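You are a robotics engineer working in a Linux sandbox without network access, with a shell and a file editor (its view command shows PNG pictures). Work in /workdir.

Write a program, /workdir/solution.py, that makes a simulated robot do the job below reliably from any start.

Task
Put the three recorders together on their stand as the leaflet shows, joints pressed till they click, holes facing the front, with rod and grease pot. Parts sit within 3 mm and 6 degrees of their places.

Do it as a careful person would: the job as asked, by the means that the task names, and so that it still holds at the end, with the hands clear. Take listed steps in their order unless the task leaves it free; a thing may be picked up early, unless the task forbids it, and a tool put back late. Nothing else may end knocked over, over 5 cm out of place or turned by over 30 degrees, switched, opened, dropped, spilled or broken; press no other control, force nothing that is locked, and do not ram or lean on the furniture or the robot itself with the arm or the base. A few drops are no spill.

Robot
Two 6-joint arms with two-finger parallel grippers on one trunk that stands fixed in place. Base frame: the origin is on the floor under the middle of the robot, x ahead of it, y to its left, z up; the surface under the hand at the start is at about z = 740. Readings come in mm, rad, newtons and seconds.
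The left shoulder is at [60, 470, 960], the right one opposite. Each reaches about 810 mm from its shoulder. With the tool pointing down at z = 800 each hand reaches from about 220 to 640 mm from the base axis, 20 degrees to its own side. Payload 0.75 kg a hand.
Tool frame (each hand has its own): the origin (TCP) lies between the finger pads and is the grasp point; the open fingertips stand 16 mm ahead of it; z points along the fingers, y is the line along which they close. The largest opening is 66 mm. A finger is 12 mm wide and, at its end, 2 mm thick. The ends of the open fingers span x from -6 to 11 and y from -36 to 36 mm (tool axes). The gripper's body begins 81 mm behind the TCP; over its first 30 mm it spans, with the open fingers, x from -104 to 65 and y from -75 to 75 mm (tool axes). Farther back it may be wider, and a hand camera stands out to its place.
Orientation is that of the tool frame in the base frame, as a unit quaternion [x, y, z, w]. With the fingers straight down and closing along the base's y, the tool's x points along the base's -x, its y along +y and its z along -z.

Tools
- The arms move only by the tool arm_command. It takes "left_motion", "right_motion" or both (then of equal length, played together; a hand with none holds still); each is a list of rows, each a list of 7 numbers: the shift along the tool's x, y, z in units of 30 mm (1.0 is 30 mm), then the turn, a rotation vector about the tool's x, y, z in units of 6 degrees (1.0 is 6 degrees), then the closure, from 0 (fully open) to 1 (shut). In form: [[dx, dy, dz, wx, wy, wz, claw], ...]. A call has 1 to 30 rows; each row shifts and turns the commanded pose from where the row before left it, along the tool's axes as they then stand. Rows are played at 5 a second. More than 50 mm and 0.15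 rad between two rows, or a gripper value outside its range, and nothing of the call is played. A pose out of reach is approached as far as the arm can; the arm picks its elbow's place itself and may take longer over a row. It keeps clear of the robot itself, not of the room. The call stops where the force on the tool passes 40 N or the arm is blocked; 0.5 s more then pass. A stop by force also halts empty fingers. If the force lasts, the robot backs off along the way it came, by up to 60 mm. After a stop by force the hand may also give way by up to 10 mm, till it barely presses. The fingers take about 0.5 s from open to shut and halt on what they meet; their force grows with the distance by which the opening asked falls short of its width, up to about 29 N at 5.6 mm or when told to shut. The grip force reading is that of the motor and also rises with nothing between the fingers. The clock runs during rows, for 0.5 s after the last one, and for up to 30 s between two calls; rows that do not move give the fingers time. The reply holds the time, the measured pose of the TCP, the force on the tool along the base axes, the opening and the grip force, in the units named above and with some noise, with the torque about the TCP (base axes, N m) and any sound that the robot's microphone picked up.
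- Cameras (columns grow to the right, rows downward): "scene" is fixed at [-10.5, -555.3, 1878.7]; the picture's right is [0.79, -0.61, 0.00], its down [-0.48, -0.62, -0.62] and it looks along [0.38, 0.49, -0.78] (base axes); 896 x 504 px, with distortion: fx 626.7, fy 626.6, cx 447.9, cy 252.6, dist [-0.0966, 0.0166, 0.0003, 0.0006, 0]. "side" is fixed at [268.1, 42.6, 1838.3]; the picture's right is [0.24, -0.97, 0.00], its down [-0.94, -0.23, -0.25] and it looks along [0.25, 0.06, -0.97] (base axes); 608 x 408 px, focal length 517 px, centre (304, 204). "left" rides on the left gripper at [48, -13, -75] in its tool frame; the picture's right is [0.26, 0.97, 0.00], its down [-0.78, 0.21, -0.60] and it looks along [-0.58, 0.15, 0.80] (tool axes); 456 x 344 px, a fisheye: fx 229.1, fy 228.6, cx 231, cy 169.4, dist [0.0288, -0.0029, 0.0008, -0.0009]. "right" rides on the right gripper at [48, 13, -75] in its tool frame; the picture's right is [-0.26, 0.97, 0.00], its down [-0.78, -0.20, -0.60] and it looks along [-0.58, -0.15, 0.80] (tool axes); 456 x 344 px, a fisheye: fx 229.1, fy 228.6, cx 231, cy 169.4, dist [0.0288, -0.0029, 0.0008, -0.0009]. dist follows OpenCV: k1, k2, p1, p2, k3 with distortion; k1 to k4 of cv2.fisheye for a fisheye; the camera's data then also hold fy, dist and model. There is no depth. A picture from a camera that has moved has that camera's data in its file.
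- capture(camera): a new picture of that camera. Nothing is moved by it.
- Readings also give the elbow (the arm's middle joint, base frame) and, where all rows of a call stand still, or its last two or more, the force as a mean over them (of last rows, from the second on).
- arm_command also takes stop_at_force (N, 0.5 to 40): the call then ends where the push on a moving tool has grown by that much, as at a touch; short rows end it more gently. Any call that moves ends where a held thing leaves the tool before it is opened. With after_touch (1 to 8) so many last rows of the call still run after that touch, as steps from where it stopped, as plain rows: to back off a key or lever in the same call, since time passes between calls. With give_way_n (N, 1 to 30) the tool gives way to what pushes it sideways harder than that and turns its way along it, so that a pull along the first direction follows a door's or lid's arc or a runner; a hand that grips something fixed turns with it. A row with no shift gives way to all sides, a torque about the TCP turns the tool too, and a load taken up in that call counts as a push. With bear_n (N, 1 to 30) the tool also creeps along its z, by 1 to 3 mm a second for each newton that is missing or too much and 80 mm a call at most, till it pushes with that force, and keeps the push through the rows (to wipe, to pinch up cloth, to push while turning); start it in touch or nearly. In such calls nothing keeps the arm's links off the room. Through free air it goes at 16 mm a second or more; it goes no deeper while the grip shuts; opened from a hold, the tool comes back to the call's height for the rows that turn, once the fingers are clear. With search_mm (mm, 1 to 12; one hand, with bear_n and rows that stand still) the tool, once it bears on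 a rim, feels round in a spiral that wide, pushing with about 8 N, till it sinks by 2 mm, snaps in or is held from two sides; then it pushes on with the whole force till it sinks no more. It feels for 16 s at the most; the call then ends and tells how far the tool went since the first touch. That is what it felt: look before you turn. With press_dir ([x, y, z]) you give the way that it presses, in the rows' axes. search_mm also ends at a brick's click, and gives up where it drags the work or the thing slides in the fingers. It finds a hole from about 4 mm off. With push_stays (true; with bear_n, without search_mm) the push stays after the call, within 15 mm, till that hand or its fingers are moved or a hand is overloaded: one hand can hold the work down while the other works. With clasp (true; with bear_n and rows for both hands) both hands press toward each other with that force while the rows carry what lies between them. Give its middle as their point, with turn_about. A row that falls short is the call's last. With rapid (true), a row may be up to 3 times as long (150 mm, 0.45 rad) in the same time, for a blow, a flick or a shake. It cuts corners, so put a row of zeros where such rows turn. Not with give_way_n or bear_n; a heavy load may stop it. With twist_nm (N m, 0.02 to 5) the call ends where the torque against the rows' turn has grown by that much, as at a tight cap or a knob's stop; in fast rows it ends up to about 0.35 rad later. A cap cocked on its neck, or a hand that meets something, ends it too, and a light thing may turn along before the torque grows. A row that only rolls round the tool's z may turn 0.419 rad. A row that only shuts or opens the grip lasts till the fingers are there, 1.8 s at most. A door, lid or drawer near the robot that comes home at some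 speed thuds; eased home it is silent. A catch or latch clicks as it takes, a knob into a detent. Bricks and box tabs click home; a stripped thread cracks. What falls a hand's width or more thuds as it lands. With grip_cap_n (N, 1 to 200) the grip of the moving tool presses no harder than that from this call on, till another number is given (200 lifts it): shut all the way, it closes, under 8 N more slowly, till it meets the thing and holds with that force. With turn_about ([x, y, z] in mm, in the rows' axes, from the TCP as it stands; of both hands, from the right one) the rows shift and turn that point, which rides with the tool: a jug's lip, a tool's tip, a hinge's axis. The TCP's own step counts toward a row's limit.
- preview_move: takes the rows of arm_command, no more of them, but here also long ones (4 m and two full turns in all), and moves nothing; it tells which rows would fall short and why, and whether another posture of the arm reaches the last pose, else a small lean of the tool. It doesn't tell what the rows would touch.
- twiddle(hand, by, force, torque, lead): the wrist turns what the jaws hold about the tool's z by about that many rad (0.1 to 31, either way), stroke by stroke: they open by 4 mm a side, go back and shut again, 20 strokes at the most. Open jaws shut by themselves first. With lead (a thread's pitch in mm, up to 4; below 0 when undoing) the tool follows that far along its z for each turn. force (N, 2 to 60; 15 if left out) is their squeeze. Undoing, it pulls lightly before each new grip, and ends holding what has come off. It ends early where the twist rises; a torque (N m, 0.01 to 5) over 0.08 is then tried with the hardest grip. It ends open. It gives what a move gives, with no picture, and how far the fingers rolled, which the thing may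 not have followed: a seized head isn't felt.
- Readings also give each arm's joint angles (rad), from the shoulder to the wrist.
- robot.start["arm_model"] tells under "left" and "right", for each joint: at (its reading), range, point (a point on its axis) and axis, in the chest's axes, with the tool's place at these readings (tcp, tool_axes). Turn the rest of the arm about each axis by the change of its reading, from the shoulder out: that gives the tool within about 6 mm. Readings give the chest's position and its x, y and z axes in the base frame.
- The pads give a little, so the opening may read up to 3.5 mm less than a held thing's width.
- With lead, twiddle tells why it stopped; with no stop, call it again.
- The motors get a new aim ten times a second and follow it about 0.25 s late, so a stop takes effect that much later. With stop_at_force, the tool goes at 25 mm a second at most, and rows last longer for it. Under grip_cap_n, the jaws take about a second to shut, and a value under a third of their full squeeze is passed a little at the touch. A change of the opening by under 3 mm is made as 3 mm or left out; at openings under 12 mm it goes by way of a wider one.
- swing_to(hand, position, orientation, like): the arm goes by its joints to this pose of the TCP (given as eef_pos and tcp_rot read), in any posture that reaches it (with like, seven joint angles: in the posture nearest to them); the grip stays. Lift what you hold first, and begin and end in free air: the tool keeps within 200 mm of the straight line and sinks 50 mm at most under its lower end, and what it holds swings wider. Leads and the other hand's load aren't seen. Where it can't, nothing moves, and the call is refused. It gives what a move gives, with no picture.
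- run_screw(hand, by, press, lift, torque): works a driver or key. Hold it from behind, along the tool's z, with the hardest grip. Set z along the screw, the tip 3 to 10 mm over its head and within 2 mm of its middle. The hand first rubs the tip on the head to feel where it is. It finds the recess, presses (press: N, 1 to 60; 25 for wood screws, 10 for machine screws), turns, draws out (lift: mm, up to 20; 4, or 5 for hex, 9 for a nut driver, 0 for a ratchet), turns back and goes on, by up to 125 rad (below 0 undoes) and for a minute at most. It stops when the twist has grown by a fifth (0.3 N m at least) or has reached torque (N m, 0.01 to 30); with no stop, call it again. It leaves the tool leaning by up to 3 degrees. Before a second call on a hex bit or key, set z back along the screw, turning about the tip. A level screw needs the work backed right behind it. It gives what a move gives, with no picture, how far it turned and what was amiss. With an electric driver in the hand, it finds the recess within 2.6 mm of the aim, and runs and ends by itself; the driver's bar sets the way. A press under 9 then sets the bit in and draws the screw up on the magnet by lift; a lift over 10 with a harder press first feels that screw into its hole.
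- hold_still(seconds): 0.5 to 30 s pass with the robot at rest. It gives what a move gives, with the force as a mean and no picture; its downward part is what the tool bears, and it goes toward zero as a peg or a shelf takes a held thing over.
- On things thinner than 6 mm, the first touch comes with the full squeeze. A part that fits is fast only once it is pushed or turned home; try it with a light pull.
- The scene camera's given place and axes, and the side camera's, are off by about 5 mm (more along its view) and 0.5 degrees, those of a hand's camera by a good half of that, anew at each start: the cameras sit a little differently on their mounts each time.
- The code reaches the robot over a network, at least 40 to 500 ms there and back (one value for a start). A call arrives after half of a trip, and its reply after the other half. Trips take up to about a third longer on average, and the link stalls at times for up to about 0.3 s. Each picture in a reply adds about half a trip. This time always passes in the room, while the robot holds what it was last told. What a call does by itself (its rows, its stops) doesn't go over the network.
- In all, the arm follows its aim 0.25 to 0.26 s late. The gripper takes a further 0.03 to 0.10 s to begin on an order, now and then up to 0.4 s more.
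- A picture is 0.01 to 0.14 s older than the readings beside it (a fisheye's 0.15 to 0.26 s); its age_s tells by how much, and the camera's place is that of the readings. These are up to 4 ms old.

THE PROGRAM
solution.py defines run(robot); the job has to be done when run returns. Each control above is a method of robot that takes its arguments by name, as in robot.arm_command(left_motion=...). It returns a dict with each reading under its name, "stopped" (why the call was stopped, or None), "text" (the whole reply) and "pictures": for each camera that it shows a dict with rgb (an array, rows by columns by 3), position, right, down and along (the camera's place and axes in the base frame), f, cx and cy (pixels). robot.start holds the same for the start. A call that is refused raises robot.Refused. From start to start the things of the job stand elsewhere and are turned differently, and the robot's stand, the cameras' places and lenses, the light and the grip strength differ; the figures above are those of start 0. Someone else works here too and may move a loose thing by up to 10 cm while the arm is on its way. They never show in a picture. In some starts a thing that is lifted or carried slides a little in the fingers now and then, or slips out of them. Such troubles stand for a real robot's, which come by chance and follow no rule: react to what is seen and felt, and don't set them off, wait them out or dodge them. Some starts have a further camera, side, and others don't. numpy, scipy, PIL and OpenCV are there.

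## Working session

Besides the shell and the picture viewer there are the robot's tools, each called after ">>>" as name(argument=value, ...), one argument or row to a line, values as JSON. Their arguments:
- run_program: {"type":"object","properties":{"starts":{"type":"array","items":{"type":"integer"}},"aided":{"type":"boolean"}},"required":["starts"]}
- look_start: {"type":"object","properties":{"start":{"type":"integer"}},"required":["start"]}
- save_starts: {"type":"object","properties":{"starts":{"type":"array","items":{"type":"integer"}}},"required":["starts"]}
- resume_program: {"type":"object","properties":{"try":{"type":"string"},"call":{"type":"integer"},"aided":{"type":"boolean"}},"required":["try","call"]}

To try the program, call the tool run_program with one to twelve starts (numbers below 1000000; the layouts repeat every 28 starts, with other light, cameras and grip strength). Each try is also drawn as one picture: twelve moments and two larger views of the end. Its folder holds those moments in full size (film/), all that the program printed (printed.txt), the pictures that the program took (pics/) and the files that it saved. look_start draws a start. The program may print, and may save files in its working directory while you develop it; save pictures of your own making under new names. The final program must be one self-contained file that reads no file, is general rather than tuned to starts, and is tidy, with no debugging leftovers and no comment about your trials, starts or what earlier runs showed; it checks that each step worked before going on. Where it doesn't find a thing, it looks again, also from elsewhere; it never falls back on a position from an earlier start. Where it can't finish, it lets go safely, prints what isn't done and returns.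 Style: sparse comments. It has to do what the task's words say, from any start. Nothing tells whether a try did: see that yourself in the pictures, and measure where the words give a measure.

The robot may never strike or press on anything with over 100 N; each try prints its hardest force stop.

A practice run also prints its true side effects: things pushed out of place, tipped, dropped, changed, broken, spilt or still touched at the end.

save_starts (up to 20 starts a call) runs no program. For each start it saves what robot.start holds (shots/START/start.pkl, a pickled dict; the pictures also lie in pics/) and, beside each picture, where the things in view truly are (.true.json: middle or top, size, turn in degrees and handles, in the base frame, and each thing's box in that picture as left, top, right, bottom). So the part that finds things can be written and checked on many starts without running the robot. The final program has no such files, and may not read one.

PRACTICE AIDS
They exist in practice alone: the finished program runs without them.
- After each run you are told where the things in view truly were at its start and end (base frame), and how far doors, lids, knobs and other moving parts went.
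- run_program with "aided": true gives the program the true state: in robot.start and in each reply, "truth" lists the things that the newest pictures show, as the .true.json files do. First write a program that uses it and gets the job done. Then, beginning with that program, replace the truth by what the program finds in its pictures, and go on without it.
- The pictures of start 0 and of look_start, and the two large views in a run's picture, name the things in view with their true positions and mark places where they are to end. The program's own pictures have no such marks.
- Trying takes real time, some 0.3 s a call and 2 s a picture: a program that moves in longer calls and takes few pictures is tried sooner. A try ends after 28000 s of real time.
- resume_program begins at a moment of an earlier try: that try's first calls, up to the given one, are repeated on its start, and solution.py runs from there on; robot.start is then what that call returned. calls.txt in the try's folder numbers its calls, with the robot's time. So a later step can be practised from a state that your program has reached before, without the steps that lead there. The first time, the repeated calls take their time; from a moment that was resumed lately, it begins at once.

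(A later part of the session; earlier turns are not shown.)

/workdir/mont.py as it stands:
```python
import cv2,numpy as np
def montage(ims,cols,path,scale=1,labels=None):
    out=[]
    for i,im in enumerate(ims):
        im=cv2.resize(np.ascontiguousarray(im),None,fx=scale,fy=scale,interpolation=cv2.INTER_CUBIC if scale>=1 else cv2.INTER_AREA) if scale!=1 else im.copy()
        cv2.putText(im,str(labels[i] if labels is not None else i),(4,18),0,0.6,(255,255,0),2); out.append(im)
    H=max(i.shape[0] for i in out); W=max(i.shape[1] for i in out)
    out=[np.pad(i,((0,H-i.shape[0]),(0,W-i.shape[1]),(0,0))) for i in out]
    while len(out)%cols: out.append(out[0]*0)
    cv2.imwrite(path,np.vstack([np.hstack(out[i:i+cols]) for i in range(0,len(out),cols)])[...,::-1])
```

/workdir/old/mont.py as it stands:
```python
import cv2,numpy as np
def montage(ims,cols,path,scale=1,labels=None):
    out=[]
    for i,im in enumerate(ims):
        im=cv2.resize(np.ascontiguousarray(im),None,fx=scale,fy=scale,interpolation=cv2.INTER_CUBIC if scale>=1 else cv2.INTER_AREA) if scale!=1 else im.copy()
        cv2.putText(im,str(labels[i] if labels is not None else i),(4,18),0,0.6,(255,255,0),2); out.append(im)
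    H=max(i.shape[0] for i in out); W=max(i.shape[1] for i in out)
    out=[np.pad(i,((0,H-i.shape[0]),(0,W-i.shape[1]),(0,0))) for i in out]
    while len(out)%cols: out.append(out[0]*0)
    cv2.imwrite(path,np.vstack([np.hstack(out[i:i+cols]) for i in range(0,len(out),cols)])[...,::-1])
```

```bash
cd /workdir && cat src/dev.py src/e_world.py
```

```text
"""Development helpers: not part of the final program."""
from h_motion import *
import pickle,time,sys; sys.path.insert(0,"/workdir")
np.set_printoptions(precision=2,suppress=True,linewidth=170)
NAMES={'recorder stand':'stand','long felted rest':'long rest','short felted rest':'short rest','cork grease pot':'pot','cleaning rod':'rod','recorder leaflet':'leaflet'}
def short(n): return NAMES.get(n,n.replace(' joint',''))
def truths(lst): return {short(t['name']):t for t in lst or []}
def seed(W,T,s=1.0):
    T=dict(T)
    for r,(size,things) in RESTS.items():
        for n,(x,y,*_) in things.items():
            if r not in T and n in T: T[r]=dict(yaw=T[n]['yaw'],centre=np.array(T[n]['centre'])-spin(2,T[n]['yaw']*DEG)@(x,y,0))
    T.setdefault('leaflet',dict(centre=(795,190,0),yaw=-90))
    for n,th in W.things.items():
        if n in T and (n in('stand','pot','leaflet') or 'rest' in n or 'foot' in n):
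            t=T[n]; W.put(th,None,flat(t['centre'][0],t['centre'][1],740,t['yaw']*DEG),spread((s,s,0.05),(0.02,0.02,s/2)))
    for r,(size,things) in RESTS.items():
        for n,(x,y,*_) in things.items():
            th=W.things[n]; W.put(th,W.things[r],pose(spin(0,-np.pi/2),(x,y-th.length/2,CRADLE_Z)),spread((0.3,0.3,0.7),(0.2,0.2,1)))
def overlay(W,view,scale=2,spacing=2,gain=1.0,robot=False):
    C=W.cameras[view.camera].pose; scene=W.scene(view.camera)
    E=Edges(view,C,scene,range(len(W.placed())),spacing)
    im=cv2.resize(np.clip(view.rgb*gain,0,255).astype(np.uint8),None,fx=scale,fy=scale,interpolation=cv2.INTER_CUBIC)
    for p in (E.pixels+0.5)*scale-0.5: im[int(round(p[1])),int(round(p[0]))]=(0,255,0)
    if robot:
        for solids,T in scene[len(W.placed()):]:
            for s in solids:
                P=apply(T,s.outline((C[:3,3]-T[:3,3])@T[:3,:3],2/view.lens.f[0])[0]); P=P[(P-C[:3,3])@C[:3,2]>5]
                px=view.project(C,P); px=px[view.inside(px)]
                for p in (px+0.5)*scale-0.5: im[int(round(p[1])),int(round(p[0]))]=(255,0,255)
    return im
def look_pose(target,az,el,dist,up=True):
    d=-(heading(az)*np.cos(el)+EZ*np.sin(el))
    cam=np.array(target)-d*dist
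    u=unit(EZ-d*d[2])*(1 if up else -1)
    a=np.arctan2(48,91)
    z=d*np.cos(a)+u*np.sin(a); x=u*np.cos(a)-d*np.sin(a)
    return tool_pose(cam,z,x)@shift(-48,0,75)
class Spy:
    """wraps the robot, logs all calls"""
    def __init__(self,robot):
        self.r=robot; self.start=robot.start; self.Refused=robot.Refused; self.log=[]; self.n=0; self.truth=truths(robot.start.get('truth'))
    def __getattr__(self,name):
        def f(**kw):
            r=getattr(self.r,name)(**kw); self.n+=1
            self.truth.update(truths(r.get('truth')))
            self.last=r; self.log.append((name,kw,{k:v for k,v in r.items() if k not in('pictures','truth')})); return r
        return f
    def save(self): pickle.dump(dict(start=self.start,log=self.log),open('log.pkl','wb'))
from k_job import *
from mont import montage
import gzip,traceback
import k_job,j_watch
def tprint(*w): print(*w); trace('!!',*w)
k_job.print=j_watch.print=tprint
class DevJob(Job):
    """Job with truth comparison, picture overlays and checkpoints"""
    def __init__(self,robot):
        super().__init__(Spy(robot)); self.base=0
    def look(self,camera):
        W=self.world; reps=[]; fit=W.fit
        W.fit=lambda *a: (reps.append(fit(*a)),reps[-1])[1]
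        try: super().look(camera)
        finally: del W.fit
        seen=[t for t,(k,f) in reps[0].items() if f>=0.35 and k>=12]
        v=self.view; rep=reps[0]; n=self.base+self.robot.n
        cv2.imwrite('ov_%04d_%s.jpg'%(n,camera),overlay(W,v,2 if camera in HANDS else 1,3)[...,::-1],[1,85])
        T=truths(self.robot.last.get('truth'))
        held=[a.load for a in self.arms.values() if a.load]
        with open('looks.pkl','ab') as f: pickle.dump(dict(n=n,camera=camera,picture=self.robot.last['pictures'][camera],C=W.cameras[camera].pose,
            poses={t.name:t.pose for t in W.placed()},robot=[T for _,T in W.scene(camera)[len(W.placed()):]],truth=T,held=[t.name for t in held],seen=[t.name for t in seen]),f)
        trace('#%d %s'%(n,camera),' '.join('%s:%d/%.1f'%(t.name,k,f) for t,(k,f) in rep.items() if f<0.35 and k>20 or t in held),*[self.err(t,T) for t in held])
        return seen
    drops={}; shows=(); weak=()
    def pick(self,thing):
        super().pick(thing)
        how=self.drops.pop(thing.name,None); arm=thing.parent
        if how:
            if how=='carry':
                goal=self.free_places(arm,thing,inv(thing.local),shift(z=90)@pose(thing.pose[:3,:3]))
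                k=np.argmin(goal[0]+np.linalg.norm(goal[1][:,:3,3]-thing.pose[:3,3],axis=1)/50); self.go(arm,goal[2][k])
            trace('DROP',thing.name,np.round(thing.middle)); self.grip(arm,min(arm.gap+14,66)); self.glide(arm,arm.pose@shift(z=-30)); self.grip(arm,0)
    def gauge(self,thing,within):
        if thing.name in self.shows and thing.parent in self.arms.values():
            self.shows=[n for n in self.shows if n!=thing.name]; self.unsettle(thing,1); return
        return super().gauge(thing,within)
    def press(self,arm,T,give,rim=np.inf):
        weak=arm.load is not None and arm.load.name in self.weak
        k_job.FIRM=12.1 if weak else 33.0
        try: return super().press(arm,T,give,rim)
        finally: k_job.FIRM=33.0
    def err(self,t,T=None):
        T=T if T is not None else self.robot.truth
        if t.name not in T or not t.known: return '-'
        tilt=np.arccos(np.clip(t.pose[2,2],-1,1))/DEG
        g=self.stand.middle-self.robot.truth['stand']['centre'] if self.stand.known and 'stand' in self.robot.truth and t is not self.stand else 0
        return '[%s %s tilt %.1f/%s yaw %.1f/%s]'%(t.name,np.round(t.middle-T[t.name]['centre']-g,1),tilt,T[t.name].get('tilt'),yaw_of(t.pose)/DEG,T[t.name].get('yaw'))
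    def checkpoint(self,tag):
        r=self.robot; n=self.base+r.n; self.robot=None; b=self.base; self.base=n; v=self.view; self.view=None; rp=self.reply; self.reply={}
        pickle.dump(self,open('cp_%s.pkl'%tag.replace(' ','_'),'wb')); self.robot=r; self.base=b; self.view=v; self.reply=rp
        trace('== checkpoint',tag,'call',n,'clock',self.reply['clock'],'cpu %.0f'%time.process_time(),self.err(self.stand),*[self.err(t) for t in self.done if t.colour==tag.split()[0]])
def resume(robot,path):
    J=pickle.load(open(path,'rb')); J.robot=Spy(robot); J.reply=robot.start; J.world.note(robot.start); return J
import os
def start_number(): return int(os.getcwd().split('start')[-1])
def full(robot,path=None,stop=None,**tests):
    J=resume(robot,path) if path else DevJob(robot); vars(J).update(tests)
    if stop: k_job.ORDER=ORDER[:ORDER.index(stop)+1]
    try:
        try:
            if not path: J.survey(); J.checkpoint('survey')
            J.assemble()
        except Trouble as e: tprint(e)
        J.withdraw(); J.report()
    except Exception: traceback.print_exc(file=sys.stdout); trace(traceback.format_exc())
    finally: J.robot.save()
def looks(path):
    with open(path+'/looks.pkl','rb') as f:
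        while True:
            try: yield pickle.load(f)
            except EOFError: return
from d_parts import *

# ---------------------------------------------------------------- what the robot believes

def spread(shifts, turns):
    """Standard deviations of a pose, from mm and degrees."""
    return np.r_[np.broadcast_to(shifts, 3), np.broadcast_to(turns, 3) * DEG]


OFFSETS = np.array([1.0, 0.4, 0.4, 2.5, 2.0, 1.5]) * DEG
BASE = spread((5, 4, 2), (0.3, 0.3, 0.01))
PLAY = spread(0.35, 0.08)
MISFIT = np.diag(np.r_[spread(0.15, 0.1), 0.4] ** 2)


class Node:
    """A thing or a camera, posed in its parent (the room if there is none). Its error is six numbers of the state."""

    size = 6

    def __init__(self, name, solids=()):
        self.name, self.solids = name, solids
        self.colour, self.kind = name.split()[0], name.split()[-1]
        self.parent, self.local, self.at = None, None, None
        if solids:
            corners = np.concatenate([s.corners for s in solids])
            self.centre = (corners.min(0) + corners.max(0)) / 2
            self.reach = np.linalg.norm(corners - self.centre, axis=1).max()
            self.length, self.radius = corners[:, 2].max(), corners[:, 0].max()
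            self.stands = self.kind not in ("middle", "head", "rod")
            self.last, self.fallen, self.doubted = None, False, False
            self.belief, self.misses, self.home = None, 0, None

    @property
    def pose(self):
        return self.local if self.parent is None else self.parent.pose @ self.local

    @property
    def middle(self):
        return apply(self.pose, self.centre)

    @property
    def known(self):
        return self.local is not None and (self.parent is None or self.parent.known)

    def within(self, other):
        return self is other or self.parent is not None and self.parent.within(other)

    def relative(self, ancestor):
        return np.eye(4) if self is ancestor else self.parent.relative(ancestor) @ self.local

    def jacobian(self, n):
        J = np.zeros((6, n)) if self.parent is None else self.parent.jacobian(n)
        J[:, self.at] = adjoint(self.pose)
        return J

    def nudge(self, x):
        self.local = self.local @ twist(x)


class Arm(Node):
    """An arm's readings, corrected by joint offsets, the place of its base and some play."""

    size = 18

    def __init__(self, start, hand):
        super().__init__(hand)
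        self.chain, self.nominal = Chain(start, hand), Chain(start, hand)
        self.play, self.trim = np.zeros(6), np.eye(4)
        self.load, self.span, self.closure = None, 0.0, 0.0
        self.lean = np.zeros(6)
        self.note(start)

    def note(self, reply):
        self.q = np.array(reply[self.name + "_joint angles"])[JOINTS]
        self.gap = reply[self.name + "_finger_gap"]
        self.read = pose(Rotation.from_quat(reply[self.name + "_tcp_rot"]).as_matrix(), reply[self.name + "_eef_pos"])
        self.refresh()

    def refresh(self):
        self.local = self.chain.forward(self.q) @ inv(self.nominal.forward(self.q)) @ self.read @ self.trim @ twist(self.play)

    def jacobian(self, n):
        J = np.zeros((6, n))
        J[:, self.at] = np.c_[self.chain.jacobian(self.q, np.zeros(3)), adjoint(self.chain.base), adjoint(self.local)]
        return J

    def nudge(self, x):
        self.chain.offset = self.chain.offset + x[:6]
        self.chain.base = self.chain.base @ twist(x[6:12])
        self.play = self.play + x[12:]
        self.refresh()

    def scene(self, q=None):
        upper, fore, _, tool = self.chain.links(self.q if q is None else q)
        tool = self.local if q is None else tool
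        fingers = [(solids, tool @ shift(y=side * self.gap / 2)) for side, solids in FINGERS.items()]
        return fingers + [(PALM, tool), (FOREARM, fore), (UPPER_ARM, upper)]


class World:
    """A Kalman filter over the calibration of arms and cameras and the poses of all things."""

    def __init__(self, start):
        self.arms = {hand: Arm(start, hand) for hand in HANDS}
        self.cameras = {name: Node(name) for name in start["pictures"]}
        self.things = {name: Node(name, solids) for name, solids in shapes().items()}
        self.nodes = [*self.arms.values(), *self.cameras.values(), *self.things.values()]
        self.n = 0
        for node in self.nodes:
            node.at = slice(self.n, self.n + node.size)
            self.n += node.size
        self.P = np.zeros((self.n, self.n))
        self.mounts = {}
        for arm in self.arms.values():
            self.P[arm.at, arm.at] = np.diag(np.r_[OFFSETS, BASE, PLAY] ** 2)
        for name, camera in self.cameras.items():
            C = picture_pose(start["pictures"][name])
            if name in HANDS:
                self.mounts[name] = inv(self.arms[name].read) @ C
                self.put(camera, self.arms[name], self.mounts[name], spread(3, 0.4))
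            else:
                self.put(camera, None, C, spread((5, 5, 9), 0.5))
        for rest, (_, cradled) in RESTS.items():
            for name, (x, y, *_) in cradled.items():
                lying = pose(spin(0, -np.pi / 2), (x, y - self.things[name].length / 2, CRADLE_Z))
                self.put(self.things[name], self.things[rest], lying, spread((0.3, 0.3, 0.7), (0.2, 0.2, 1)))

    def put(self, node, parent, local, doubt):
        """Forget where node was. doubt is a covariance or standard deviations in its own axes."""
        node.parent, node.local = parent, local
        self.P[node.at] = self.P[:, node.at] = 0
        self.loosen(node, doubt)

    def loosen(self, node, doubt):
        self.P[node.at, node.at] += np.diag(doubt ** 2) if doubt.ndim == 1 else doubt

    def hand_on(self, node, parent):
        """Give node another parent where it stands."""
        F = np.eye(self.n)
        F[node.at] = adjoint(inv(node.pose)) @ (node.jacobian(self.n) - (parent.jacobian(self.n) if parent else 0))
        self.P = F @ self.P @ F.T
        node.parent, node.local = parent, inv(parent.pose) @ node.pose if parent else node.pose

    def reframe(self, thing, roll):
        """Turn a round thing's own axes; the thing stays as it is."""
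        A = adjoint(turn(2, -roll))
        thing.local = thing.local @ turn(2, roll)
        self.P[thing.at] = A @ self.P[thing.at]
        self.P[:, thing.at] = self.P[:, thing.at] @ A.T

    def learn_roll(self, thing, camera, roll, noise):
        h = (adjoint(inv(thing.pose)) @ (thing.jacobian(self.n) - camera.jacobian(self.n)))[5]
        if roll ** 2 > 6 * (h @ self.P @ h + noise ** 2):
            self.loosen(thing, np.r_[np.zeros(5), roll])
        gain = self.P @ h / (h @ self.P @ h + noise ** 2)
        self.P -= np.outer(gain, h @ self.P)
        self.nudge(gain * roll)

    def doubt(self, node, other, T):
        """Covariance of the motion of node against other, about and along the pose T."""
        A = adjoint(inv(T)) @ (node.jacobian(self.n) - other.jacobian(self.n))
        return A @ self.P @ A.T

    def note(self, reply):
        for arm in self.arms.values():
            before = arm.read
            arm.note(reply)
            step = np.abs(gap_between(before, arm.read) * (1, 1, 1, 150, 150, 150)).max()
            kept = np.exp(-step / 150)
            play = slice(arm.at.stop - 6, arm.at.stop)
            self.P[play] *= kept
            self.P[:, play] *= kept
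            self.P[play, play] += np.diag((1 - kept ** 2) * PLAY ** 2)
            arm.play = arm.play * kept
            arm.refresh()

    def view(self, camera, picture):
        view = View(camera, picture)
        if camera in HANDS:
            arm = self.arms[camera]
            # A picture's pose is finer than the arm's own reading.
            arm.trim = inv(arm.read) @ view.read @ inv(self.mounts[camera])
            arm.refresh()
        return view

    def nudge(self, x):
        for node in self.nodes:
            if node.local is not None:
                node.nudge(x[node.at])

    def placed(self):
        return [thing for thing in self.things.values() if thing.known]

    def scene(self, camera=None, without=None):
        scene = [(thing.solids, thing.pose) for thing in self.placed() if not thing.within(without)]
        scene.append((PLATFORM, np.eye(4)))
        for hand, arm in self.arms.items():
            scene += arm.scene()[:2 if hand == camera else None]
        return scene

    def leverage(self, view, C, camera, edges, things):
        """For each thing: its edges, how they move with it (or swell), and how it moves with the state."""
        pull = np.einsum("ni,nij->nj", edges.normals, edges.motion(view, C))
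        for k in np.unique(edges.owner):
            i = np.flatnonzero(edges.owner == k)
            middle = things[k].middle
            J = np.c_[pull[i], np.cross(edges.points[i] - middle, pull[i]), edges.outward[i]]
            A = adjoint(pose(p=-middle)) @ (things[k].jacobian(self.n) - camera.jacobian(self.n))
            yield things[k], i, J, A

    def align(self, view, wanted):
        """Pull the state onto the edges in a picture, coarse to fine."""
        things, camera = self.placed(), self.cameras[view.camera]
        total, information, support, width = np.zeros(self.n), np.zeros((self.n, self.n)), {}, None
        while width != 1.0:
            C = camera.pose
            edges = Edges(view, C, self.scene(view.camera), [k for k, t in enumerate(things) if t in wanted], 4.0)
            groups = [g for g in self.leverage(view, C, camera, edges, things) if len(g[1]) >= 5]
            if not groups:
                break
            gates = [np.sqrt(((J[:, :6] @ (A @ self.P @ A.T)) * J[:, :6]).sum(1)) for _, _, J, A in groups]
            widest = np.clip(1.3 * max(np.percentile(gate, 80) for gate in gates), 1.7, 22)
            width = widest if width is None else max(0.68 * width, 1.0)
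            gates = [np.clip(1.3 * gate, 1.7, widest) * width / widest for gate in gates]
            shifts, likeness = edges.peaks(view, int(2.5 * width) + 2)
            x = np.zeros(self.n)
            for _ in range(3):
                information, pull = np.zeros((self.n, self.n)), np.zeros(self.n)
                for (thing, i, J, A), gate in zip(groups, gates):
                    gate = np.maximum(gate, 1.0)
                    near = likeness[i] * np.exp(-0.5 * ((shifts[i] - (J[:, :6] @ (A @ x))[:, None]) / gate[:, None]) ** 2)
                    mass = near.sum(1)
                    weighted = J.T * (mass / (mass + 0.1) / gate ** 2)
                    H = weighted @ J
                    damp = np.linalg.inv(np.eye(7) + H @ MISFIT)
                    information += A.T @ (damp @ H)[:6, :6] @ A
                    pull += A.T @ (damp @ weighted @ ((near * shifts[i]).sum(1) / (mass + 1e-9)))[:6]
                    support[thing] = (len(i), (mass > 0.25).mean())
                x = np.linalg.solve(np.eye(self.n) + self.P @ information, self.P @ pull - total)
            self.nudge(x)
            total += x
        return total, information, support

    def rehearse(self, view, thing):
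        """A thing's edge points in a picture and the share of them that is borne out, without learning from it."""
        states = [(node, dict(vars(node))) for node in self.nodes + [arm.chain for arm in self.arms.values()]]
        support = self.align(view, {thing})[2]
        for node, state in states:
            vars(node).update(state)
        return support.get(thing, (0, 0))

    def fit(self, view, wanted=None, enough=0.35):
        """Learn from a picture. Returns for each thing in view how many edge points it has and what share was seen."""
        wanted, report = set(wanted or self.placed()), {}
        while True:
            total, information, support = self.align(view, wanted)
            report.update(support)
            absent = {thing for thing, (_, share) in support.items() if share < enough}
            if not absent:
                P = np.linalg.solve(np.eye(self.n) + self.P @ information, self.P)
                self.P = (P + P.T) / 2
                return report
            self.nudge(-total)
            wanted -= absent
```

```bash
cd /workdir && cat src/f_find.py src/i_plan.py
```

```text
from e_world import *

# ---------------------------------------------------------------- finding things on the table

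CONTRAST = (tones(PALETTE) - tones(PALETTE[PAINT["table"]])) * np.float32([0.85, 0.75, 0.75])
LEEWAY = np.float32([0.26, 0.11, 0.06]) + np.float32([0.1, 0.2, 0.25]) * np.abs(CONTRAST)
LEEWAY[PAINT["table"]] = 0.24, 0.055, 0.04


def resemblance(tone, paint):
    d = tone - CONTRAST[paint]
    d[..., 1] += 0.33 * np.minimum(d[..., 0], 0) * (paint == PAINT["table"])
    d /= LEEWAY[paint]
    return 1 / (1 + (np.einsum("...i,...i->...", d, d) / 4) ** 2)


class Survey:
    """A picture set against what the world explains without one thing, in order to find that thing."""

    def __init__(self, world, view, thing):
        self.view, self.C = view, world.cameras[view.camera].pose
        self.thing, self.eye = thing, self.C[:3, 3]
        self.parts = [(t.solids, t.relative(thing)) for t in world.things.values() if t.within(thing)]
        w, h = view.lens.size
        pixels = np.stack(np.meshgrid(np.arange(1, w, 3), np.arange(1, h, 3)), -1)
        cast_in = cast(world.scene(view.camera, thing), self.eye, view.rays(self.C, pixels.reshape(-1, 2)))
        depth, paint = (np.where(view.inside(pixels), a.reshape(pixels.shape[:2]), 0) for a in cast_in[:2])

        def full(image, grow=1):
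            image = cv2.dilate(image.astype(np.float32), np.ones((grow, grow)))
            return cv2.resize(image, None, fx=3, fy=3, interpolation=cv2.INTER_NEAREST)[:h - 1, :w - 1]

        self.depth = -full(-depth, 1)
        self.depth = np.where(full(paint == PAINT["robot"], 3) > 0, -full(-depth, 3), self.depth)
        tone = tones(cv2.GaussianBlur(view.rgb, (0, 0), 0.7))[:self.depth.shape[0], :self.depth.shape[1]]
        table = tone[full(paint == PAINT["table"]) > 0]
        if len(table) > 2000:
            tone -= np.median(table[table[:, 1] < np.percentile(table[:, 1], 70)], 0)
        else:
            tone -= tones(PALETTE[PAINT["table"]])
        self.tone = tone
        self.explained = resemblance(tone, PAINT["table"])
        for p in set(np.unique(paint)) - {PAINT["table"], PAINT["other"]}:
            near = full(paint == p, 3) > 0
            self.explained[near] = np.maximum(self.explained[near], resemblance(tone[near], p))
        self.modelled = full((paint != PAINT["other"]) & (paint < PAINT["beak"]))

    def template(self, T, n):
        """Points on the thing at T as the camera would see it, their paints, and points just around it."""
        centre = apply(T, self.thing.centre)
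        frame = tool_pose(centre, centre - self.eye, (0.1, 0.2, 1))
        step = np.clip(self.thing.radius / 5, 2, 20)
        side = np.arange(-1.15 * self.thing.reach - 12, 1.15 * self.thing.reach + 12, step)
        grid = apply(frame, np.stack(np.meshgrid(side, side, [0]), -1).reshape(-1, 3))
        rays = unit(grid - self.eye)
        depth, paint, owner = cast([(solids, T @ L) for solids, L in self.parts], self.eye, rays)
        hit = (owner >= 0).reshape(len(side), -1).astype(np.uint8)
        wide = int(max(1, round(2.5 * np.linalg.norm(centre - self.eye) / self.view.lens.f[0] / step)))
        ring = cv2.dilate(hit, np.ones((2 * wide + 1,) * 2)) - cv2.dilate(hit, np.ones((2 * wide - 1,) * 2))
        points = self.eye + rays * np.minimum(depth, np.where(owner < 0, np.linalg.norm(grid - self.eye, axis=1), np.inf))[:, None]
        inner, outer = (np.random.default_rng(0).permutation(np.flatnonzero(mask))[:k] for mask, k in ((hit, n), (ring, n // 2)))
        return apply(inv(T), points[np.r_[inner, outer]]), paint[inner]

    def score(self, template, poses):
        """How well the picture shows the template at each pose, 1 at best."""
        points, paint = template
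        n = len(paint)
        local = apply(inv(self.C) @ poses, points).astype(np.float32)
        x, y = np.moveaxis(np.clip(self.view.lens.project(local) + 0.5, 0, np.array(self.depth.shape[::-1]) - 1).astype(int), -1, 0)
        seen = (self.depth[y, x] > np.linalg.norm(local, axis=-1) - 25) & (local[..., 2] > 0)
        explained, weight = self.explained[y, x], seen * (0.3 + 0.7 * self.modelled[y, x])
        like = resemblance(self.tone[y[:, :n], x[:, :n]], paint)
        inner = (1 - explained[:, :n]) * (0.35 + 0.65 * like) - explained[:, :n] * (1 - like)
        outer = np.where(weight[:, n:] > 0.5, 1 - explained[:, n:], 0.4)
        return (inner * weight[:, :n]).sum(1) / max(n, 1) - 0.5 * outer.sum(1) / max(len(points) - n, 1)

    def rating(self, T):
        return self.score(self.template(T, 400), T[None])[0]

    def refine(self, place, resting, step, turned):
        for k in range(5):
            template = self.template(flat(*place[:2], TABLE_Z, place[2]) @ resting, 400)
            steps = np.arange(-2, 3) * 0.55 ** (k + 1)
            tries = place + np.stack(np.meshgrid(steps * step, steps * step, steps * turned if turned else [0]), -1).reshape(-1, 3)
            scores = self.score(template, flat(tries[:, 0], tries[:, 1], TABLE_Z, tries[:, 2]) @ resting)
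            place = tries[scores.argmax()]
        return scores.max(), place

    def search(self, resting, yaws, area):
        """The likeliest places (score, (x, y, yaw)) in area for the thing when it rests on the table like this."""
        step = np.clip(self.thing.radius / 2.5, 4, 22)
        found = []
        for xs in np.array_split(np.arange(*area[0], step), np.ptp(area[0]) // 300 + 1):
            for ys in np.array_split(np.arange(*area[1], step), np.ptp(area[1]) // 300 + 1):
                x, y = (a.ravel() for a in np.meshgrid(xs, ys))
                shown = self.view.inside(self.view.project(self.C, np.c_[x, y, 0 * x + TABLE_Z]))
                x, y = x[shown], y[shown]
                for yaw in yaws if len(x) else ():
                    template = self.template(flat(x.mean(), y.mean(), TABLE_Z, yaw) @ resting, 70)
                    scores = self.score(template, flat(x, y, TABLE_Z, yaw) @ resting)
                    found += [(scores[k], np.array([x[k], y[k], yaw])) for k in np.argsort(-scores)[:3]]
        distinct = []
        for score, place in sorted(found, key=lambda f: -f[0]):
            if len(distinct) < 4 and score > 0.05 and all(
                    np.hypot(*(place - p)[:2]) > 2.5 * step or abs(wrap(place[2] - p[2])) > 1 for p in distinct):
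                distinct.append(place)
        turned = abs(yaws[1] - yaws[0]) if len(yaws) > 1 else 0
        return sorted((self.refine(place, resting, step, turned) for place in distinct), key=lambda f: -f[0])


# ---------------------------------------------------------------- which way a joint faces

ROLLS = np.arange(-90, 90) * 2 * DEG


def mark_templates(colour, half, angle, u, v, blur):
    """A hole or window as it may look, in tones over the surface offsets u (round) and v (along)."""
    body = PALETTE[PAINT[colour]]
    if angle is None:
        rho = np.hypot(u, v)[..., None] / half
        looks = [((0.8, 1.3), 1), ((0.8, 1.0), 0)] if colour != "cream" else [((0.3, 1.0), 0)]
        canvases = [body * np.where(rho < 1, a, np.where(rho < 1.33, b * np.array([1.06, 1, 0.94]) ** warm, 1)) for (a, b), warm in looks]
    else:
        window = (np.abs(v) < half) & (np.abs(u) < angle * (1 - 0.09 * v / half))
        slot = (v >= half) & (v < 1.5 * half) & (np.abs(u) < 0.78 * angle)
        canvases = [np.where(window[..., None], PALETTE[PAINT["cork"]], np.where(slot[..., None], PALETTE[PAINT["dark"]], body))]
    return [tones(cv2.GaussianBlur(c.astype(np.float32), (0, 0), blur[0], sigmaY=blur[1])) for c in canvases]


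def relief(patches):
    """Patches (..., rows, columns, tones) without the streaks and bands of plain shading."""
    patches = patches - patches.mean(-2, keepdims=True)
    patches = patches - patches.mean(-3, keepdims=True)
    saddle = np.outer(*(np.linspace(-1, 1, n) for n in patches.shape[-3:-1]))[..., None]
    return (patches - saddle * (patches * saddle).sum((-3, -2), keepdims=True) / (saddle ** 2).sum()) * (1, 0.35, 0.2)


def match_marks(view, C, scene, thing):
    """For each of ROLLS: how well the picture matches the marks turned by that much, and on how many pixels."""
    T, eye = thing.pose, C[:3, 3]
    x, y, eye_z = apply(inv(T), eye)
    ahead = int(round(np.arctan2(x, -y) / (2 * DEG))) + np.arange(-36, 37)
    likeness, pixels = np.zeros((2, len(ROLLS)))
    for z, half, angle in marks(thing.colour, thing.kind):
        r, distance = thing.solids[0].radius(z), np.linalg.norm((x, y, eye_z - z))
        pixel, squash = distance / view.lens.f[0], np.hypot(x, y) / distance
        if half < (2.0 if thing.colour == "black" else 1.1) * pixel or squash < 0.4:
            continue
        v = np.linspace(-1, 1, 21) * (1.6 * half + pixel if angle is None else 1.6 * half)
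        wide = int(np.ceil((v[-1] / r if angle is None else angle + 10 * DEG) / (2 * DEG)))
        u = np.arange(-wide, wide + 1) * 2 * DEG
        blur = 1.15 * pixel / r / (2 * DEG), 1.15 * pixel / squash / (v[1] - v[0])
        templates = relief(np.array(mark_templates(thing.colour, half, angle, *np.meshgrid(u * (r if angle is None else 1), v), blur)))
        best, area = np.zeros((2, len(ahead) - 2 * wide))
        for lift in (0, -0.6, 0.6):
            heights = (z + lift + v)[:, None, None]
            points = apply(T, heading(ahead * 2 * DEG - np.pi / 2) * thing.solids[0].radius(heights) + heights * EZ)
            at = view.project(C, points)
            if not lift:
                rows, vital = (slice(0, 21, 2), np.ones(len(u))) if angle is None else (slice(4, 17, 2), np.abs(u) < angle + DEG)
                sight = (points - eye)[rows].reshape(-1, 3)
                shown = (cast(scene, eye, unit(sight))[0] > np.linalg.norm(sight, axis=1) - 2).reshape(-1, len(ahead))
                shown = np.convolve(~(shown.all(0) & view.inside(at, 2).all(0)), vital, "valid") == 0
                area = shown * np.cos(np.linspace(-1, 1, len(shown)) * (len(shown) - 1) * DEG) * squash * np.ptp(u) * r * np.ptp(v) / pixel ** 2
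            windows = relief(np.moveaxis(np.lib.stride_tricks.sliding_window_view(tones(sample(view.rgb, at)), len(u), 1), (1, 2), (0, 3)))
            ncc = np.einsum("nrck,trck->tn", windows, templates) / np.sqrt(
                np.outer((templates ** 2).sum((1, 2, 3)), (windows ** 2).sum((1, 2, 3)) + 1e-9))
            best = np.maximum(best, ncc.max(0)) if lift else ncc.max(0)
        columns = (ahead[wide:-wide] + 90) % 180
        likeness[columns] += best * area
        pixels[columns] += area
    return likeness / np.maximum(pixels, 1), pixels
from h_motion import *

# ---------------------------------------------------------------- choosing grasps and viewpoints

BACK_OFF = 45.0
PAD_X = 3.0


def short_of(value, enough, span):
    return np.maximum(enough - value, 0) / span


def girth(thing, height):
    """Width of a turned thing under a pad at this height."""
    return 2 * thing.solids[0].radius(height + np.linspace(-5, 5, 5)).max()


class Grasps:
    """Tool poses in a thing's own axes, each with a cost and the opening to approach it with."""

    def __init__(self, thing, spots=None):
        kind, L = thing.kind, thing.length
        across = (-45, -30, -15, 0, 15, 30, 45)
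        if spots:
            holds = [(height, t, 0, cost + (t / 30) ** 2) for height, cost in spots for t in across]
        elif kind == "foot":
            holds = [(0.43 * L, t, 0, 0.0) for t in (-30, -15, 0, 15, 30, 45, 60)]
            holds += [(0.86 * L, t, 0, 1.0 - t / 150) for t in (0, 15, 30, 45, 60, 75, 90)]
        elif kind == "pot":
            holds = [(17.5, t, 10, 1.0 - t / 90) for t in (30, 38, 45, 52, 60, 68, 75, 82, 90)]
        else:
            spots = {"middle": np.arange(0.2, 0.81, 0.1), "head": (0.12, 0.36, 0.5, 0.6, 0.79), "rod": (0.5, 0.68, 0.82, 0.93)}[kind]
            best = {"middle": 0.5, "head": 0.45, "rod": 0.82}[kind]
            holds = [(s * L, t, 0, abs(s - best) * L / 40 + 2 * (s < 0.15) + (t / 40) ** 2) for s in spots for t in across]
            if kind == "head":
                holds += [(0.5 * L, t, 5, 0.6 + (t / 40) ** 2) for t in across[1:-1]] + [(0.79 * L, t, 0, 3.0) for t in (65, 90)]
        found, first = [], 0.0
        if thing.fallen and abs(thing.pose[2, 2]) < 0.7:
            first = np.arctan2(thing.pose[2, 1], thing.pose[2, 0])
            holds += [(height, 0, back, cost + back / 4) for height, t, _, cost in holds if t == 30 for back in (7, 11.5)]
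        for height, tilt, back, cost in holds:
            for around in first + np.arange(24) * 15 * DEG:
                out = heading(around) * np.cos(tilt * DEG) + EZ * np.sin(tilt * DEG)
                for side in (1, -1):
                    G = tool_pose(EZ * height, -out, side * np.cross(heading(around + np.pi / 2), out))
                    found.append((G @ shift(-PAD_X, 0, -back), cost, height, tilt))
        self.poses, self.cost, self.height, self.tilt = (np.array(column) for column in zip(*found))
        girths = [girth(thing, h) for h in set(self.height)]
        self.pinch, self.opening = min(girths) - 2, max(girths) + 13

    def any_way_round(self, cost):
        return np.broadcast_to(cost.reshape(-1, 24, 2).min(1, keepdims=True), (len(cost) // 48, 24, 2)).ravel()


def rate(chain, stations):
    """Cost and postures for a hand that goes through stations [(poses, room, least clearance)] in straight lines."""
    q = np.array([chain.inverse(T) for T, _, _ in stations])
    bend, slack, elbow = np.abs(q[..., 4]).min(0), chain.slack(q).min(0), q[..., 2].min(0)
    ok = (slack > 0.1) & (bend > 0.22) & (elbow > 0.42) & (np.abs(np.diff(q, axis=0)).max((0, -1), initial=0) < 0.9)
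    cost = np.where(ok, 3 * short_of(slack, 0.35, 0.25) + 2 * short_of(bend, 0.55, 0.3) + 3 * short_of(elbow, 1.0, 0.45)
                    + 4 * short_of(elbow, 0.6, 0.18) + 0.15 * np.abs(q[0, ..., 3]) + 0.05 * np.abs(q[0, ..., 5]), np.inf)
    tight = np.zeros(cost.shape)
    for postures, (_, room, least) in zip(q, stations):
        ok = np.isfinite(tight + cost)
        spare = room.clear(postures[ok]) - least
        tight[ok] = np.maximum(tight[ok], np.where(spare < -2.5, np.inf, 4 * short_of(spare, 8, 8) ** 2 + short_of(spare, 2, 0.7)))
    cost = cost + tight
    pick = cost.argmin(0)
    return cost.min(0), q[:, pick, np.arange(len(pick))]


def berths(world, arm, thing, place, grasps, rise=45, G=None):
    """Rate a thing's grasps (or the tool poses G) at place. The stations are: backed off, open, shut, and raised with it."""
    G = grasps.poses if G is None else G
    T = place @ G
    shut, ajar, wide = (Room(world, arm, gap, skip=[thing], alone=True) for gap in (grasps.pinch, grasps.opening, OPENING))
    cost, q = rate(arm.chain, [(T @ shift(z=-BACK_OFF), wide, 4), (T, ajar, 1), (T, shut, 0.5), (moved(T, EZ * rise), shut, 5)])
    own = clearance(G, PALM_BALLS, [(thing.solids, np.eye(4))], floor=False)
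    return np.where(own > 6, cost, np.inf), q


def apart(first, second, opening):
    """Clearance between two hands that hold one thing by these grasps, while either comes or goes."""
    balls = hand_balls(opening)
    hand = [(solids, shift(y=side * (opening / 2 + d))) for side, solids in FINGERS.items() for d in (0, -8)] + [(PALM, np.eye(4))]
    least = clearance(inv(first) @ second, balls, hand, floor=False)
    for a, b in ((first, second), (second, first)):
        for back in (15, BACK_OFF):
            ok = least > 0
            least[ok] = np.minimum(least[ok], clearance((inv(a) @ b)[ok] @ shift(z=-back), balls, hand, floor=False))
    return least


def crowding(first, second, opening):
    spare = apart(first, second, opening)
    return np.where(spare > 1, 5 * short_of(spare, 10, 8) ** 2, np.inf)


def meeting(world, thing, grasps, rng):
    """Where two hands (poses in its axes, by name) can both get at thing: the cost, and their postures there and backed off."""
    left, right = grasps["left"], grasps["right"]
    across = unit(right[:3, 2] - left[:3, 2])
    frame = tool_pose((left[:3, 3] + right[:3, 3]) / 2, right[:3, 2] + left[:3, 2] + 1e-3 * left[:3, 0], across)
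    frame = frame @ inv(tool_pose((0, 0, 0), EX, EY))
    n = 700
    where = rng.uniform((300, -90, 900), (520, 130, 1180), (n, 3))
    pitch = np.where(rng.random(n) < 0.7, rng.normal(0.7, 0.6, n), rng.uniform(-np.pi, np.pi, n))
    place = pose(spin(2, rng.normal(0, 0.3, n)) @ spin(0, rng.normal(0, 0.3, n)) @ spin(1, pitch), where) @ inv(frame)
    cost, postures = (where[:, 2] - 900) / 120, {}
    for hand, arm in world.arms.items():
        T = place @ grasps[hand]
        room = Room(world, arm, OPENING, skip=[thing], alone=True, held=(thing, inv(grasps[hand])))
        extra, postures[hand] = rate(arm.chain, [(T, room, 25), (T @ shift(z=-BACK_OFF - 10), room, 22)])
        cost = cost + extra
    for k in np.argsort(cost)[:10]:
        if np.isfinite(cost[k]):
            _, fore, _, _ = world.arms["left"].chain.links(postures["left"][0, k])
            if clearance(fore[None], FOREARM_BALLS, world.arms["right"].scene(postures["right"][0, k]))[0] > 20:
                return cost[k], {hand: q[:, k] for hand, q in postures.items()}
    return np.inf, None


def viewpoints(world, arm, point, distances, elevations, least, rng, n=900, azimuths=(-np.pi, np.pi), above=(14, 14), aside=0):
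    """Postures from which the arm's camera sees point so many degrees above and aside of the picture's middle.
    Returns their costs, the postures and the camera's poses."""
    rise = rng.uniform(*elevations, n) * DEG
    distance = rng.uniform(*distances, n)
    facing = spin(2, rng.uniform(*azimuths, n)) @ spin(1, -np.pi / 2 - rise) @ spin(2, rng.uniform(-np.pi, np.pi, n))
    C = pose(facing, point - facing[:, :, 2] * distance[:, None]) @ turn(0, -rng.uniform(*above, n) * DEG)
    C = C @ turn(1, rng.uniform(-aside, aside, n) * DEG)
    room = Room(world, arm, OPENING if arm.load is None else None, alone=all(a.load is None for a in world.arms.values()))
    cost, q = rate(arm.chain, [(C @ inv(world.cameras[arm.name].local), room, least)])
    ok = np.isfinite(cost)
    return cost[ok], q[0, ok], C[ok]


def in_sight(world, arm, q, points, slack):
    """Which of the points nothing hides from the arm's camera at posture q, short of slack before them."""
    eye = apply(arm.chain.forward(q), world.cameras[arm.name].local[:3, 3])
    scene = [(t.solids, t.pose) for t in world.placed() if not t.within(arm)] + arm.scene(q)[:2]
    scene += [part for other in world.arms.values() if other is not arm and other.load for part in other.scene()]
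    return cast(scene, eye, unit(points - eye))[0] > np.linalg.norm(points - eye, axis=1) - slack


def mark_points(thing, roll):
    """Six points round each of a joint's marks, if it is turned by roll."""
    heights, halves, _ = zip(*marks(thing.colour, thing.kind))
    wide, tall = (0.5, 1.0) if thing.kind == "head" else (0.4, 1.8)
    rims = [np.add(heights, np.multiply(halves, side)) for side in (-tall, tall)]
    return np.concatenate([np.outer(thing.solids[0].radius(z), heading(roll + a - np.pi / 2)) + np.outer(z, EZ)
                           for a in (-wide, 0, wide) for z in rims])


def hidden(world, arm, thing, G):
    """For grasps of a head: whether the hand hides its window both from its own camera and from the front."""
    (z, half, _), = marks(thing.colour, "head")
    C, r = world.cameras[arm.name].local, girth(thing, z) / 2
    fingers = [(solids, shift(y=side * (r - 1.5))) for side, solids in FINGERS.items()]
    sight = apply(inv(G), mark_points(thing, 0)) - C[:3, 3]
    far, rays = np.linalg.norm(sight, axis=-1), unit(sight)
    seen = (cast(fingers, C[:3, 3], rays.reshape(-1, 3))[0].reshape(far.shape) > far - 2) & (rays @ C[:3, 1] > -0.58)
    x, y, _ = apply(G, C[:3, 3]).T
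    ahead = np.array([(0, -r - 12, z, half), (0, -r - 25, z, half + 6), (0, -65, z, 20), (0, -110, z, 55)])
    return ~(seen.all(1) & (np.abs(np.arctan2(x, -y)) < 0.5)) & (clearance(inv(G), ahead, fingers + [(PALM, np.eye(4))], floor=False) < 0)


def turnings(world, arm, parts, part, grasps, by):
    """Rate the grasps by which the arm can turn part, and with it all parts, about its axis."""
    shut, ajar, wide = (Room(world, arm, gap, skip=parts, alone=True) for gap in (grasps.pinch, grasps.opening, OPENING))
    T = [part.pose @ turn(2, a) @ grasps.poses for a in np.linspace(0, by, int(abs(by) / 0.4) + 2)]
    back = shift(z=-BACK_OFF)
    cost, q = rate(arm.chain, [(T[0] @ back, wide, 4), (T[0], ajar, 2), *[(each, shut, 2) for each in T],
                               (T[-1], ajar, 2), (T[-1] @ back, wide, 4)])
    own = clearance(T[0], PALM_BALLS, [(t.solids, t.pose) for t in parts], floor=False)
    beside = clearance(T[0], finger_balls(grasps.opening), [(t.solids, t.pose) for t in parts if t is not part], floor=False)
    return np.where((own > 6) & (beside > 2), cost + grasps.cost, np.inf), q[0]
```

```bash
cd /workdir && export OMP_NUM_THREADS=1 OPENBLAS_NUM_THREADS=1 && cat mv.py dl.sh stub.py && ./dl.sh 024_start30 | sed -n '/checkpoint cream head/,$p' | cut -c1-200 | head -150
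```

```text
import sys,glob,cv2
from mont import montage
run=sys.argv[1]; ims=[];lab=[]; sc=1; cols=2
for a in sys.argv[2:]:
    if a[0]=='s': sc=float(a[1:]); continue
    if a[0]=='c': cols=int(a[1:]); continue
    for f in sorted(glob.glob(f'runs/{run}*/ov_{int(a):04d}_*.*g')): ims.append(cv2.imread(f)[...,::-1]); lab.append(a)
montage(ims,cols,'v/a.png',sc,lab)
#!/bin/bash
# dl.sh RUN [pattern to drop]
grep -v '^ *#[0-9]* [a-z]* *$' /workdir/runs/$1*/dev.txt | sed 's/np.float[0-9]*//g; s/^ *//' | cut -c1-175 | grep -v "^END\|^hint" | grep -v "${2:-zzzz}"
import sys; sys.path.insert(0,'/workdir/src')
from dev import *
def run(robot):
    full(robot)
== checkpoint cream head call 623 clock 1304.8 cpu 128 [stand [-4.5 -2.2  0. ] tilt 0.0/0 yaw -119.5/-119.0] [cream foot [-0.1 -0.6 -0.5] tilt 0.3/0 yaw -121.9/-121.0] [cream 
face brown middle stand ('1.24', 'left')
marks brown middle px 951/956 at 8 like 0.77 odds 1.00
askew brown [2.22 1.47] 0.0 [(1.5), (0.9)]
ways l 0.8 l 40.7 r inf r inf
took brown head left h 89 tilt -15 gap 29.9 of 30.9
#639 left brown head:255/0.8 [brown head [-0.5 -0.3  0.6] tilt 90.5/90 yaw -88.2/-88.0]
#643 left brown head:263/0.5 [brown head [-0.4 -0.1 -1.1] tilt 0.2/0 yaw -117.4/-117.0]
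face brown head held ('0.00', 'right')
face brown head held ('0.00', 'right')
face brown head held ('0.00', 'right')
face brown head held
face brown head held ('0.00', 'right')
!! the front of the brown head can't be seen in this grasp
regrasp brown head direct 45.0 over inf
#650 left brown head:253/0.8 [brown head [0.1 0.8 0.9] tilt 133.4/134 yaw 100.6/77.0]
#655 right brown head:146/0.7 [brown head [ 0.2 -0.1  1.4] tilt 133.3/134 yaw 100.0/77.0]
#658 right brown head:148/0.6 [brown head [ 0.1 -0.2  0.9] tilt 133.2/134 yaw 99.6/77.0]
took brown head right h 141 tilt 0 gap 32.0 of 35.9
#668 left brown head:159/0.9 [brown head [-0.3 -0.2  1.1] tilt 133.9/134 yaw 101.2/77.0]
#669 right brown head:172/0.6 [brown head [-0.9 -0.9  1.5] tilt 134.0/134 yaw 100.8/77.0]
regrasp brown head direct inf over 0.9
#674 right brown head:175/0.5 [brown head [ 0.8 -0.   2. ] tilt 118.3/119 yaw -161.2/45.0]
#679 left brown head:136/0.8 [brown head [0.8 0.2 1.1] tilt 118.4/119 yaw -161.2/45.0]
#681 left brown head:155/0.8 [brown head [0.9 0.4 1. ] tilt 118.4/119 yaw -161.5/45.0]
took brown head left h 89 tilt -15 gap 28.6 of 30.9
#690 right brown head:130/0.8 [brown head [0.8 0.2 1.1] tilt 120.0/121 yaw -161.3/44.0]
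#691 left brown head:169/0.6 [brown head [0.5 0.5 1.5] tilt 120.4/121 yaw -162.1/44.0]
#694 left brown head:279/0.4 [brown head [ 0.1 -1.3 -2.1] tilt 1.2/1 yaw -117.6/-116.0]
face brown head held
face brown head held
face brown head held ('0.00', 'right')
face brown head held
face brown head held ('0.00', 'right')
!! the front of the brown head can't be seen in this grasp
regrasp brown head direct 45.1 over inf
#698 left brown head:191/0.8 [brown head [-0.3  1.   1.4] tilt 116.0/116 yaw 134.3/110.0]
#703 right leaflet:35/0.0 brown head:100/0.7 [brown head [0.1 1.1 1.2] tilt 115.8/116 yaw 133.8/110.0]
#706 right leaflet:35/0.0 brown head:99/0.6 [brown head [-0.   0.8  0.9] tilt 115.8/116 yaw 133.7/110.0]
took brown head right h 141 tilt 15 gap 32.3 of 35.9
#713 left brown head:157/0.9 [brown head [0.1 0.5 0.8] tilt 116.9/117 yaw 135.5/111.0]
#714 right brown head:165/0.4 [brown head [0.8 0.3 1.2] tilt 116.9/117 yaw 135.6/111.0]
regrasp brown head direct inf over 0.8
#719 right brown head:156/0.5 [brown head [1.9 0.7 1.5] tilt 101.1/102 yaw -173.2/57.0]
#724 left brown head:128/0.7 [brown head [0.2 0.3 1.7] tilt 100.9/102 yaw -170.9/57.0]
#727 left brown head:138/0.7 [brown head [1.  0.3 1.3] tilt 100.9/102 yaw -170.9/57.0]
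took brown head left h 89 tilt -15 gap 28.9 of 30.9
#737 right leaflet:36/0.2 brown head:81/0.7 [brown head [0.6 0.  1.6] tilt 102.1/104 yaw -171.1/49.0]
#738 left brown head:175/0.6 [brown head [ 0.2 -0.1  0.7] tilt 102.7/104 yaw -172.2/49.0]
#741 left brown head:284/0.4 [brown head [ 0.8 -0.  -1.6] tilt 1.4/1 yaw -117.7/-117.0]
face brown head held ('0.00', 'right')
face brown head held ('0.00', 'right')
face brown head held ('0.00', 'right')
face brown head held ('0.00', 'right')
face brown head held
!! the front of the brown head can't be seen in this grasp
regrasp brown head direct 45.1 over inf
#743 left brown head:259/0.6 [brown head [0.2 0.1 0.1] tilt 101.8/102 yaw -172.2/-43.0]
#748 right brown head:121/0.6 [brown head [-1.1 -0.5  0.6] tilt 101.5/102 yaw -172.9/-42.0]
#751 right brown head:130/0.6 [brown head [-1.2 -0.7  0.5] tilt 101.6/102 yaw -173.0/-42.0]
took brown head right h 141 tilt 0 gap 31.6 of 35.9
#758 left brown head:95/0.7 [brown head [-1.1 -0.4 -0. ] tilt 101.6/101 yaw -171.7/-43.0]
#759 right brown head:179/0.7 [brown head [-1.4 -0.5  0.4] tilt 101.6/101 yaw -172.0/-43.0]
regrasp brown head direct inf over 1.1
#764 right brown head:71/0.8 [brown head [-1.3 -1.1  0.7] tilt 72.9/72 yaw -174.1/-156.0]
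#769 left brown head:99/0.6 [brown head [ 0.6 -0.3  0.2] tilt 72.6/72 yaw -174.9/-156.0]
#772 left brown head:105/0.8 [brown head [ 0.7 -0.9  0.1] tilt 72.5/72 yaw -175.2/-156.0]
took brown head left h 64 tilt -15 gap 28.6 of 30.5
#782 right brown head:52/0.9 [brown head [-0.1 -1.   1. ] tilt 72.8/73 yaw -175.9/-157.0]
#783 left brown head:220/0.6 [brown head [-0.7  0.5  1.2] tilt 72.6/73 yaw -176.5/-157.0]
#788 left brown head:250/0.5 [brown head [-0.1 -0.7 -1.7] tilt 0.3/0 yaw -117.4/-118.0]
face brown head held ('0.03', 'right')
face brown head held ('0.06', 'right')
show brown head 0.41 [-43.  -4.]
#794 left brown head:246/0.6 [brown head [-1.   1.   1.6] tilt 117.2/117 yaw -176.7/128.0]
marks brown head px 1139/1408 at -6 like 0.81 odds 1.00
#795 right brown head:108/0.9 [brown head [-0.6  0.6  1.3] tilt 117.2/117 yaw -176.8/128.0]
face brown head held
#800 left brown head:247/0.5 [brown head [ 0.6 -0.8 -1.6] tilt 0.1/0 yaw -118.4/-119.0]
doubt [0.63 0.74] roll 1.7
#803 right brown head:86/0.9 [brown head [ 0.3 -1.3 -0.4] tilt 0.2/0 yaw -117.5/-118.0]
doubt [0.37 0.65] roll 1.7
#805 right brown head:83/0.9 [brown head [ 0.4 -1.4 -1.1] tilt 0.3/0 yaw -117.6/-118.0]
doubt [0.29 0.62] roll 1.7
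#809 right brown head:107/0.9 [brown head [ 0.6 -1.5 -0.7] tilt 0.2/0 yaw -117.5/-118.0]
doubt [0.29 0.5 ] roll 1.7
creep -1.5 -0.7 11.0 [1.1, 0.2, -2.5]
creep 0.9 0.2 9.8 [-1.2, 1.8, 0.3]
creep 0.6 0.4 6.7 [0.3, -0.2, -1.1]
creep -1.4 0.6 2.0 [0.3, -0.6, 0.8]
creep -1.6 0.2 0.9 [0.4, 0.3, 0.4]
creep -0.5 0.1 6.7 [0.1, -0.1, -1.7]
creep -0.1 0.4 6.5 [0.5, 0.1, 0.0]
creep 1.7 -0.5 1.1 [-0.5, -0.6, 0.5]
creep 0.9 0.2 6.7 [0.3, -1.0, -2.1]
creep -0.6 -0.5 5.6 [1.3, 0.0, -0.4]
creep -0.9 -0.2 2.8 [0.4, 0.6, 0.5]
entered 15.2 of 20.8 [-0.63 -1.23] [0.3, -0.1, 1.1]
heard snap
pressed 5 ['snap'] 15.91 -1.5
MISS brown head 1
== checkpoint brown head call 833 clock 1719.3 cpu 164 [stand [-4.1 -1.4  0. ] tilt 0.0/0 yaw -119.5/-119.0] [brown foot [ 0.7 -0.3  0.2] tilt 0.2/0 yaw -117.4/-119.0] [brown 
face black middle stand ('1.13', 'left')
marks black middle px 933/954 at -2 like 0.70 odds 1.00
face black head stand ('1.26', 'left')
marks black head px 1244/1245 at 0 like 0.89 odds 1.00
askew black [5.91 5.84 4.47] 0.0 [(1.3), (0.7), (0.7)]
swivel black middle by -5.2 cost 0.3
took black middle left h 61 tilt 15 gap 13.9 of 17.3
turned -5.1
askew black [ 1.08  1.02 -0.33] 0.0 [(1.3), (0.7), (0.8)]
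face cream middle stand ('1.24', 'left')
marks cream middle px 685/687 at 6 like 0.73 odds 1.00
askew cream [-0.78 -2.68 -3.14] 0.0 [(1.0), (0.7), (0.8)]
swivel cream middle by 2.0 cost 0.2
took cream middle left h 80 tilt 15 gap 17.7 of 20.7
turned 1.9
askew cream [ 1.33 -0.47 -1.3 ] 0.0 [(1.0), (0.7), (0.7)]
face brown middle stand ('1.26', 'left')
marks brown middle px 1026/1026 at 6 like 0.78 odds 1.00
face brown head stand ('1.15', 'left')
marks brown head px 0/2874 at -6 like 0.00 odds 0.90
face brown head stand ('1.13', 'left')
marks brown head px 3622/3624 at 0 like 0.88 odds 1.00
askew brown [1.   1.34 1.48] 0.0 [(1.2), (0.8), (0.8)]
face black middle stand ('1.04', 'left')
marks black middle px 715/910 at -2 like 0.66 odds 1.00
askew black [ 0.16  0.09 -1.27] 0.0 [(1.4), (0.9), (1.1)]
face cream middle stand ('1.13', 'left')
marks cream middle px 980/1002 at 0 like 0.77 odds 1.00
#896 left leaflet:58/0.3
askew cream [ 0.88 -0.87 -1.66] 0.0 [(0.9), (0.8), (0.9)]
face brown middle stand ('1.28', 'left')
marks brown middle px 725/736 at 4 like 0.65 odds 1.00
#898 left brown head:75/0.3
face brown head stand ('1.26', 'left')
marks brown head px 3665/3747 at -2 like 0.89 odds 1.00
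askew brown [0.91 1.28 1.4 ] 0.0 [(1.1), (0.7), (0.7)]
!! All three recorders, the rod and the pot are in place.
```

```bash
cd /workdir && export OMP_NUM_THREADS=1 OPENBLAS_NUM_THREADS=1 && python3 mv.py 024_start30 639 643 694 741 s0.75 c2
```

```text
(no output)
```

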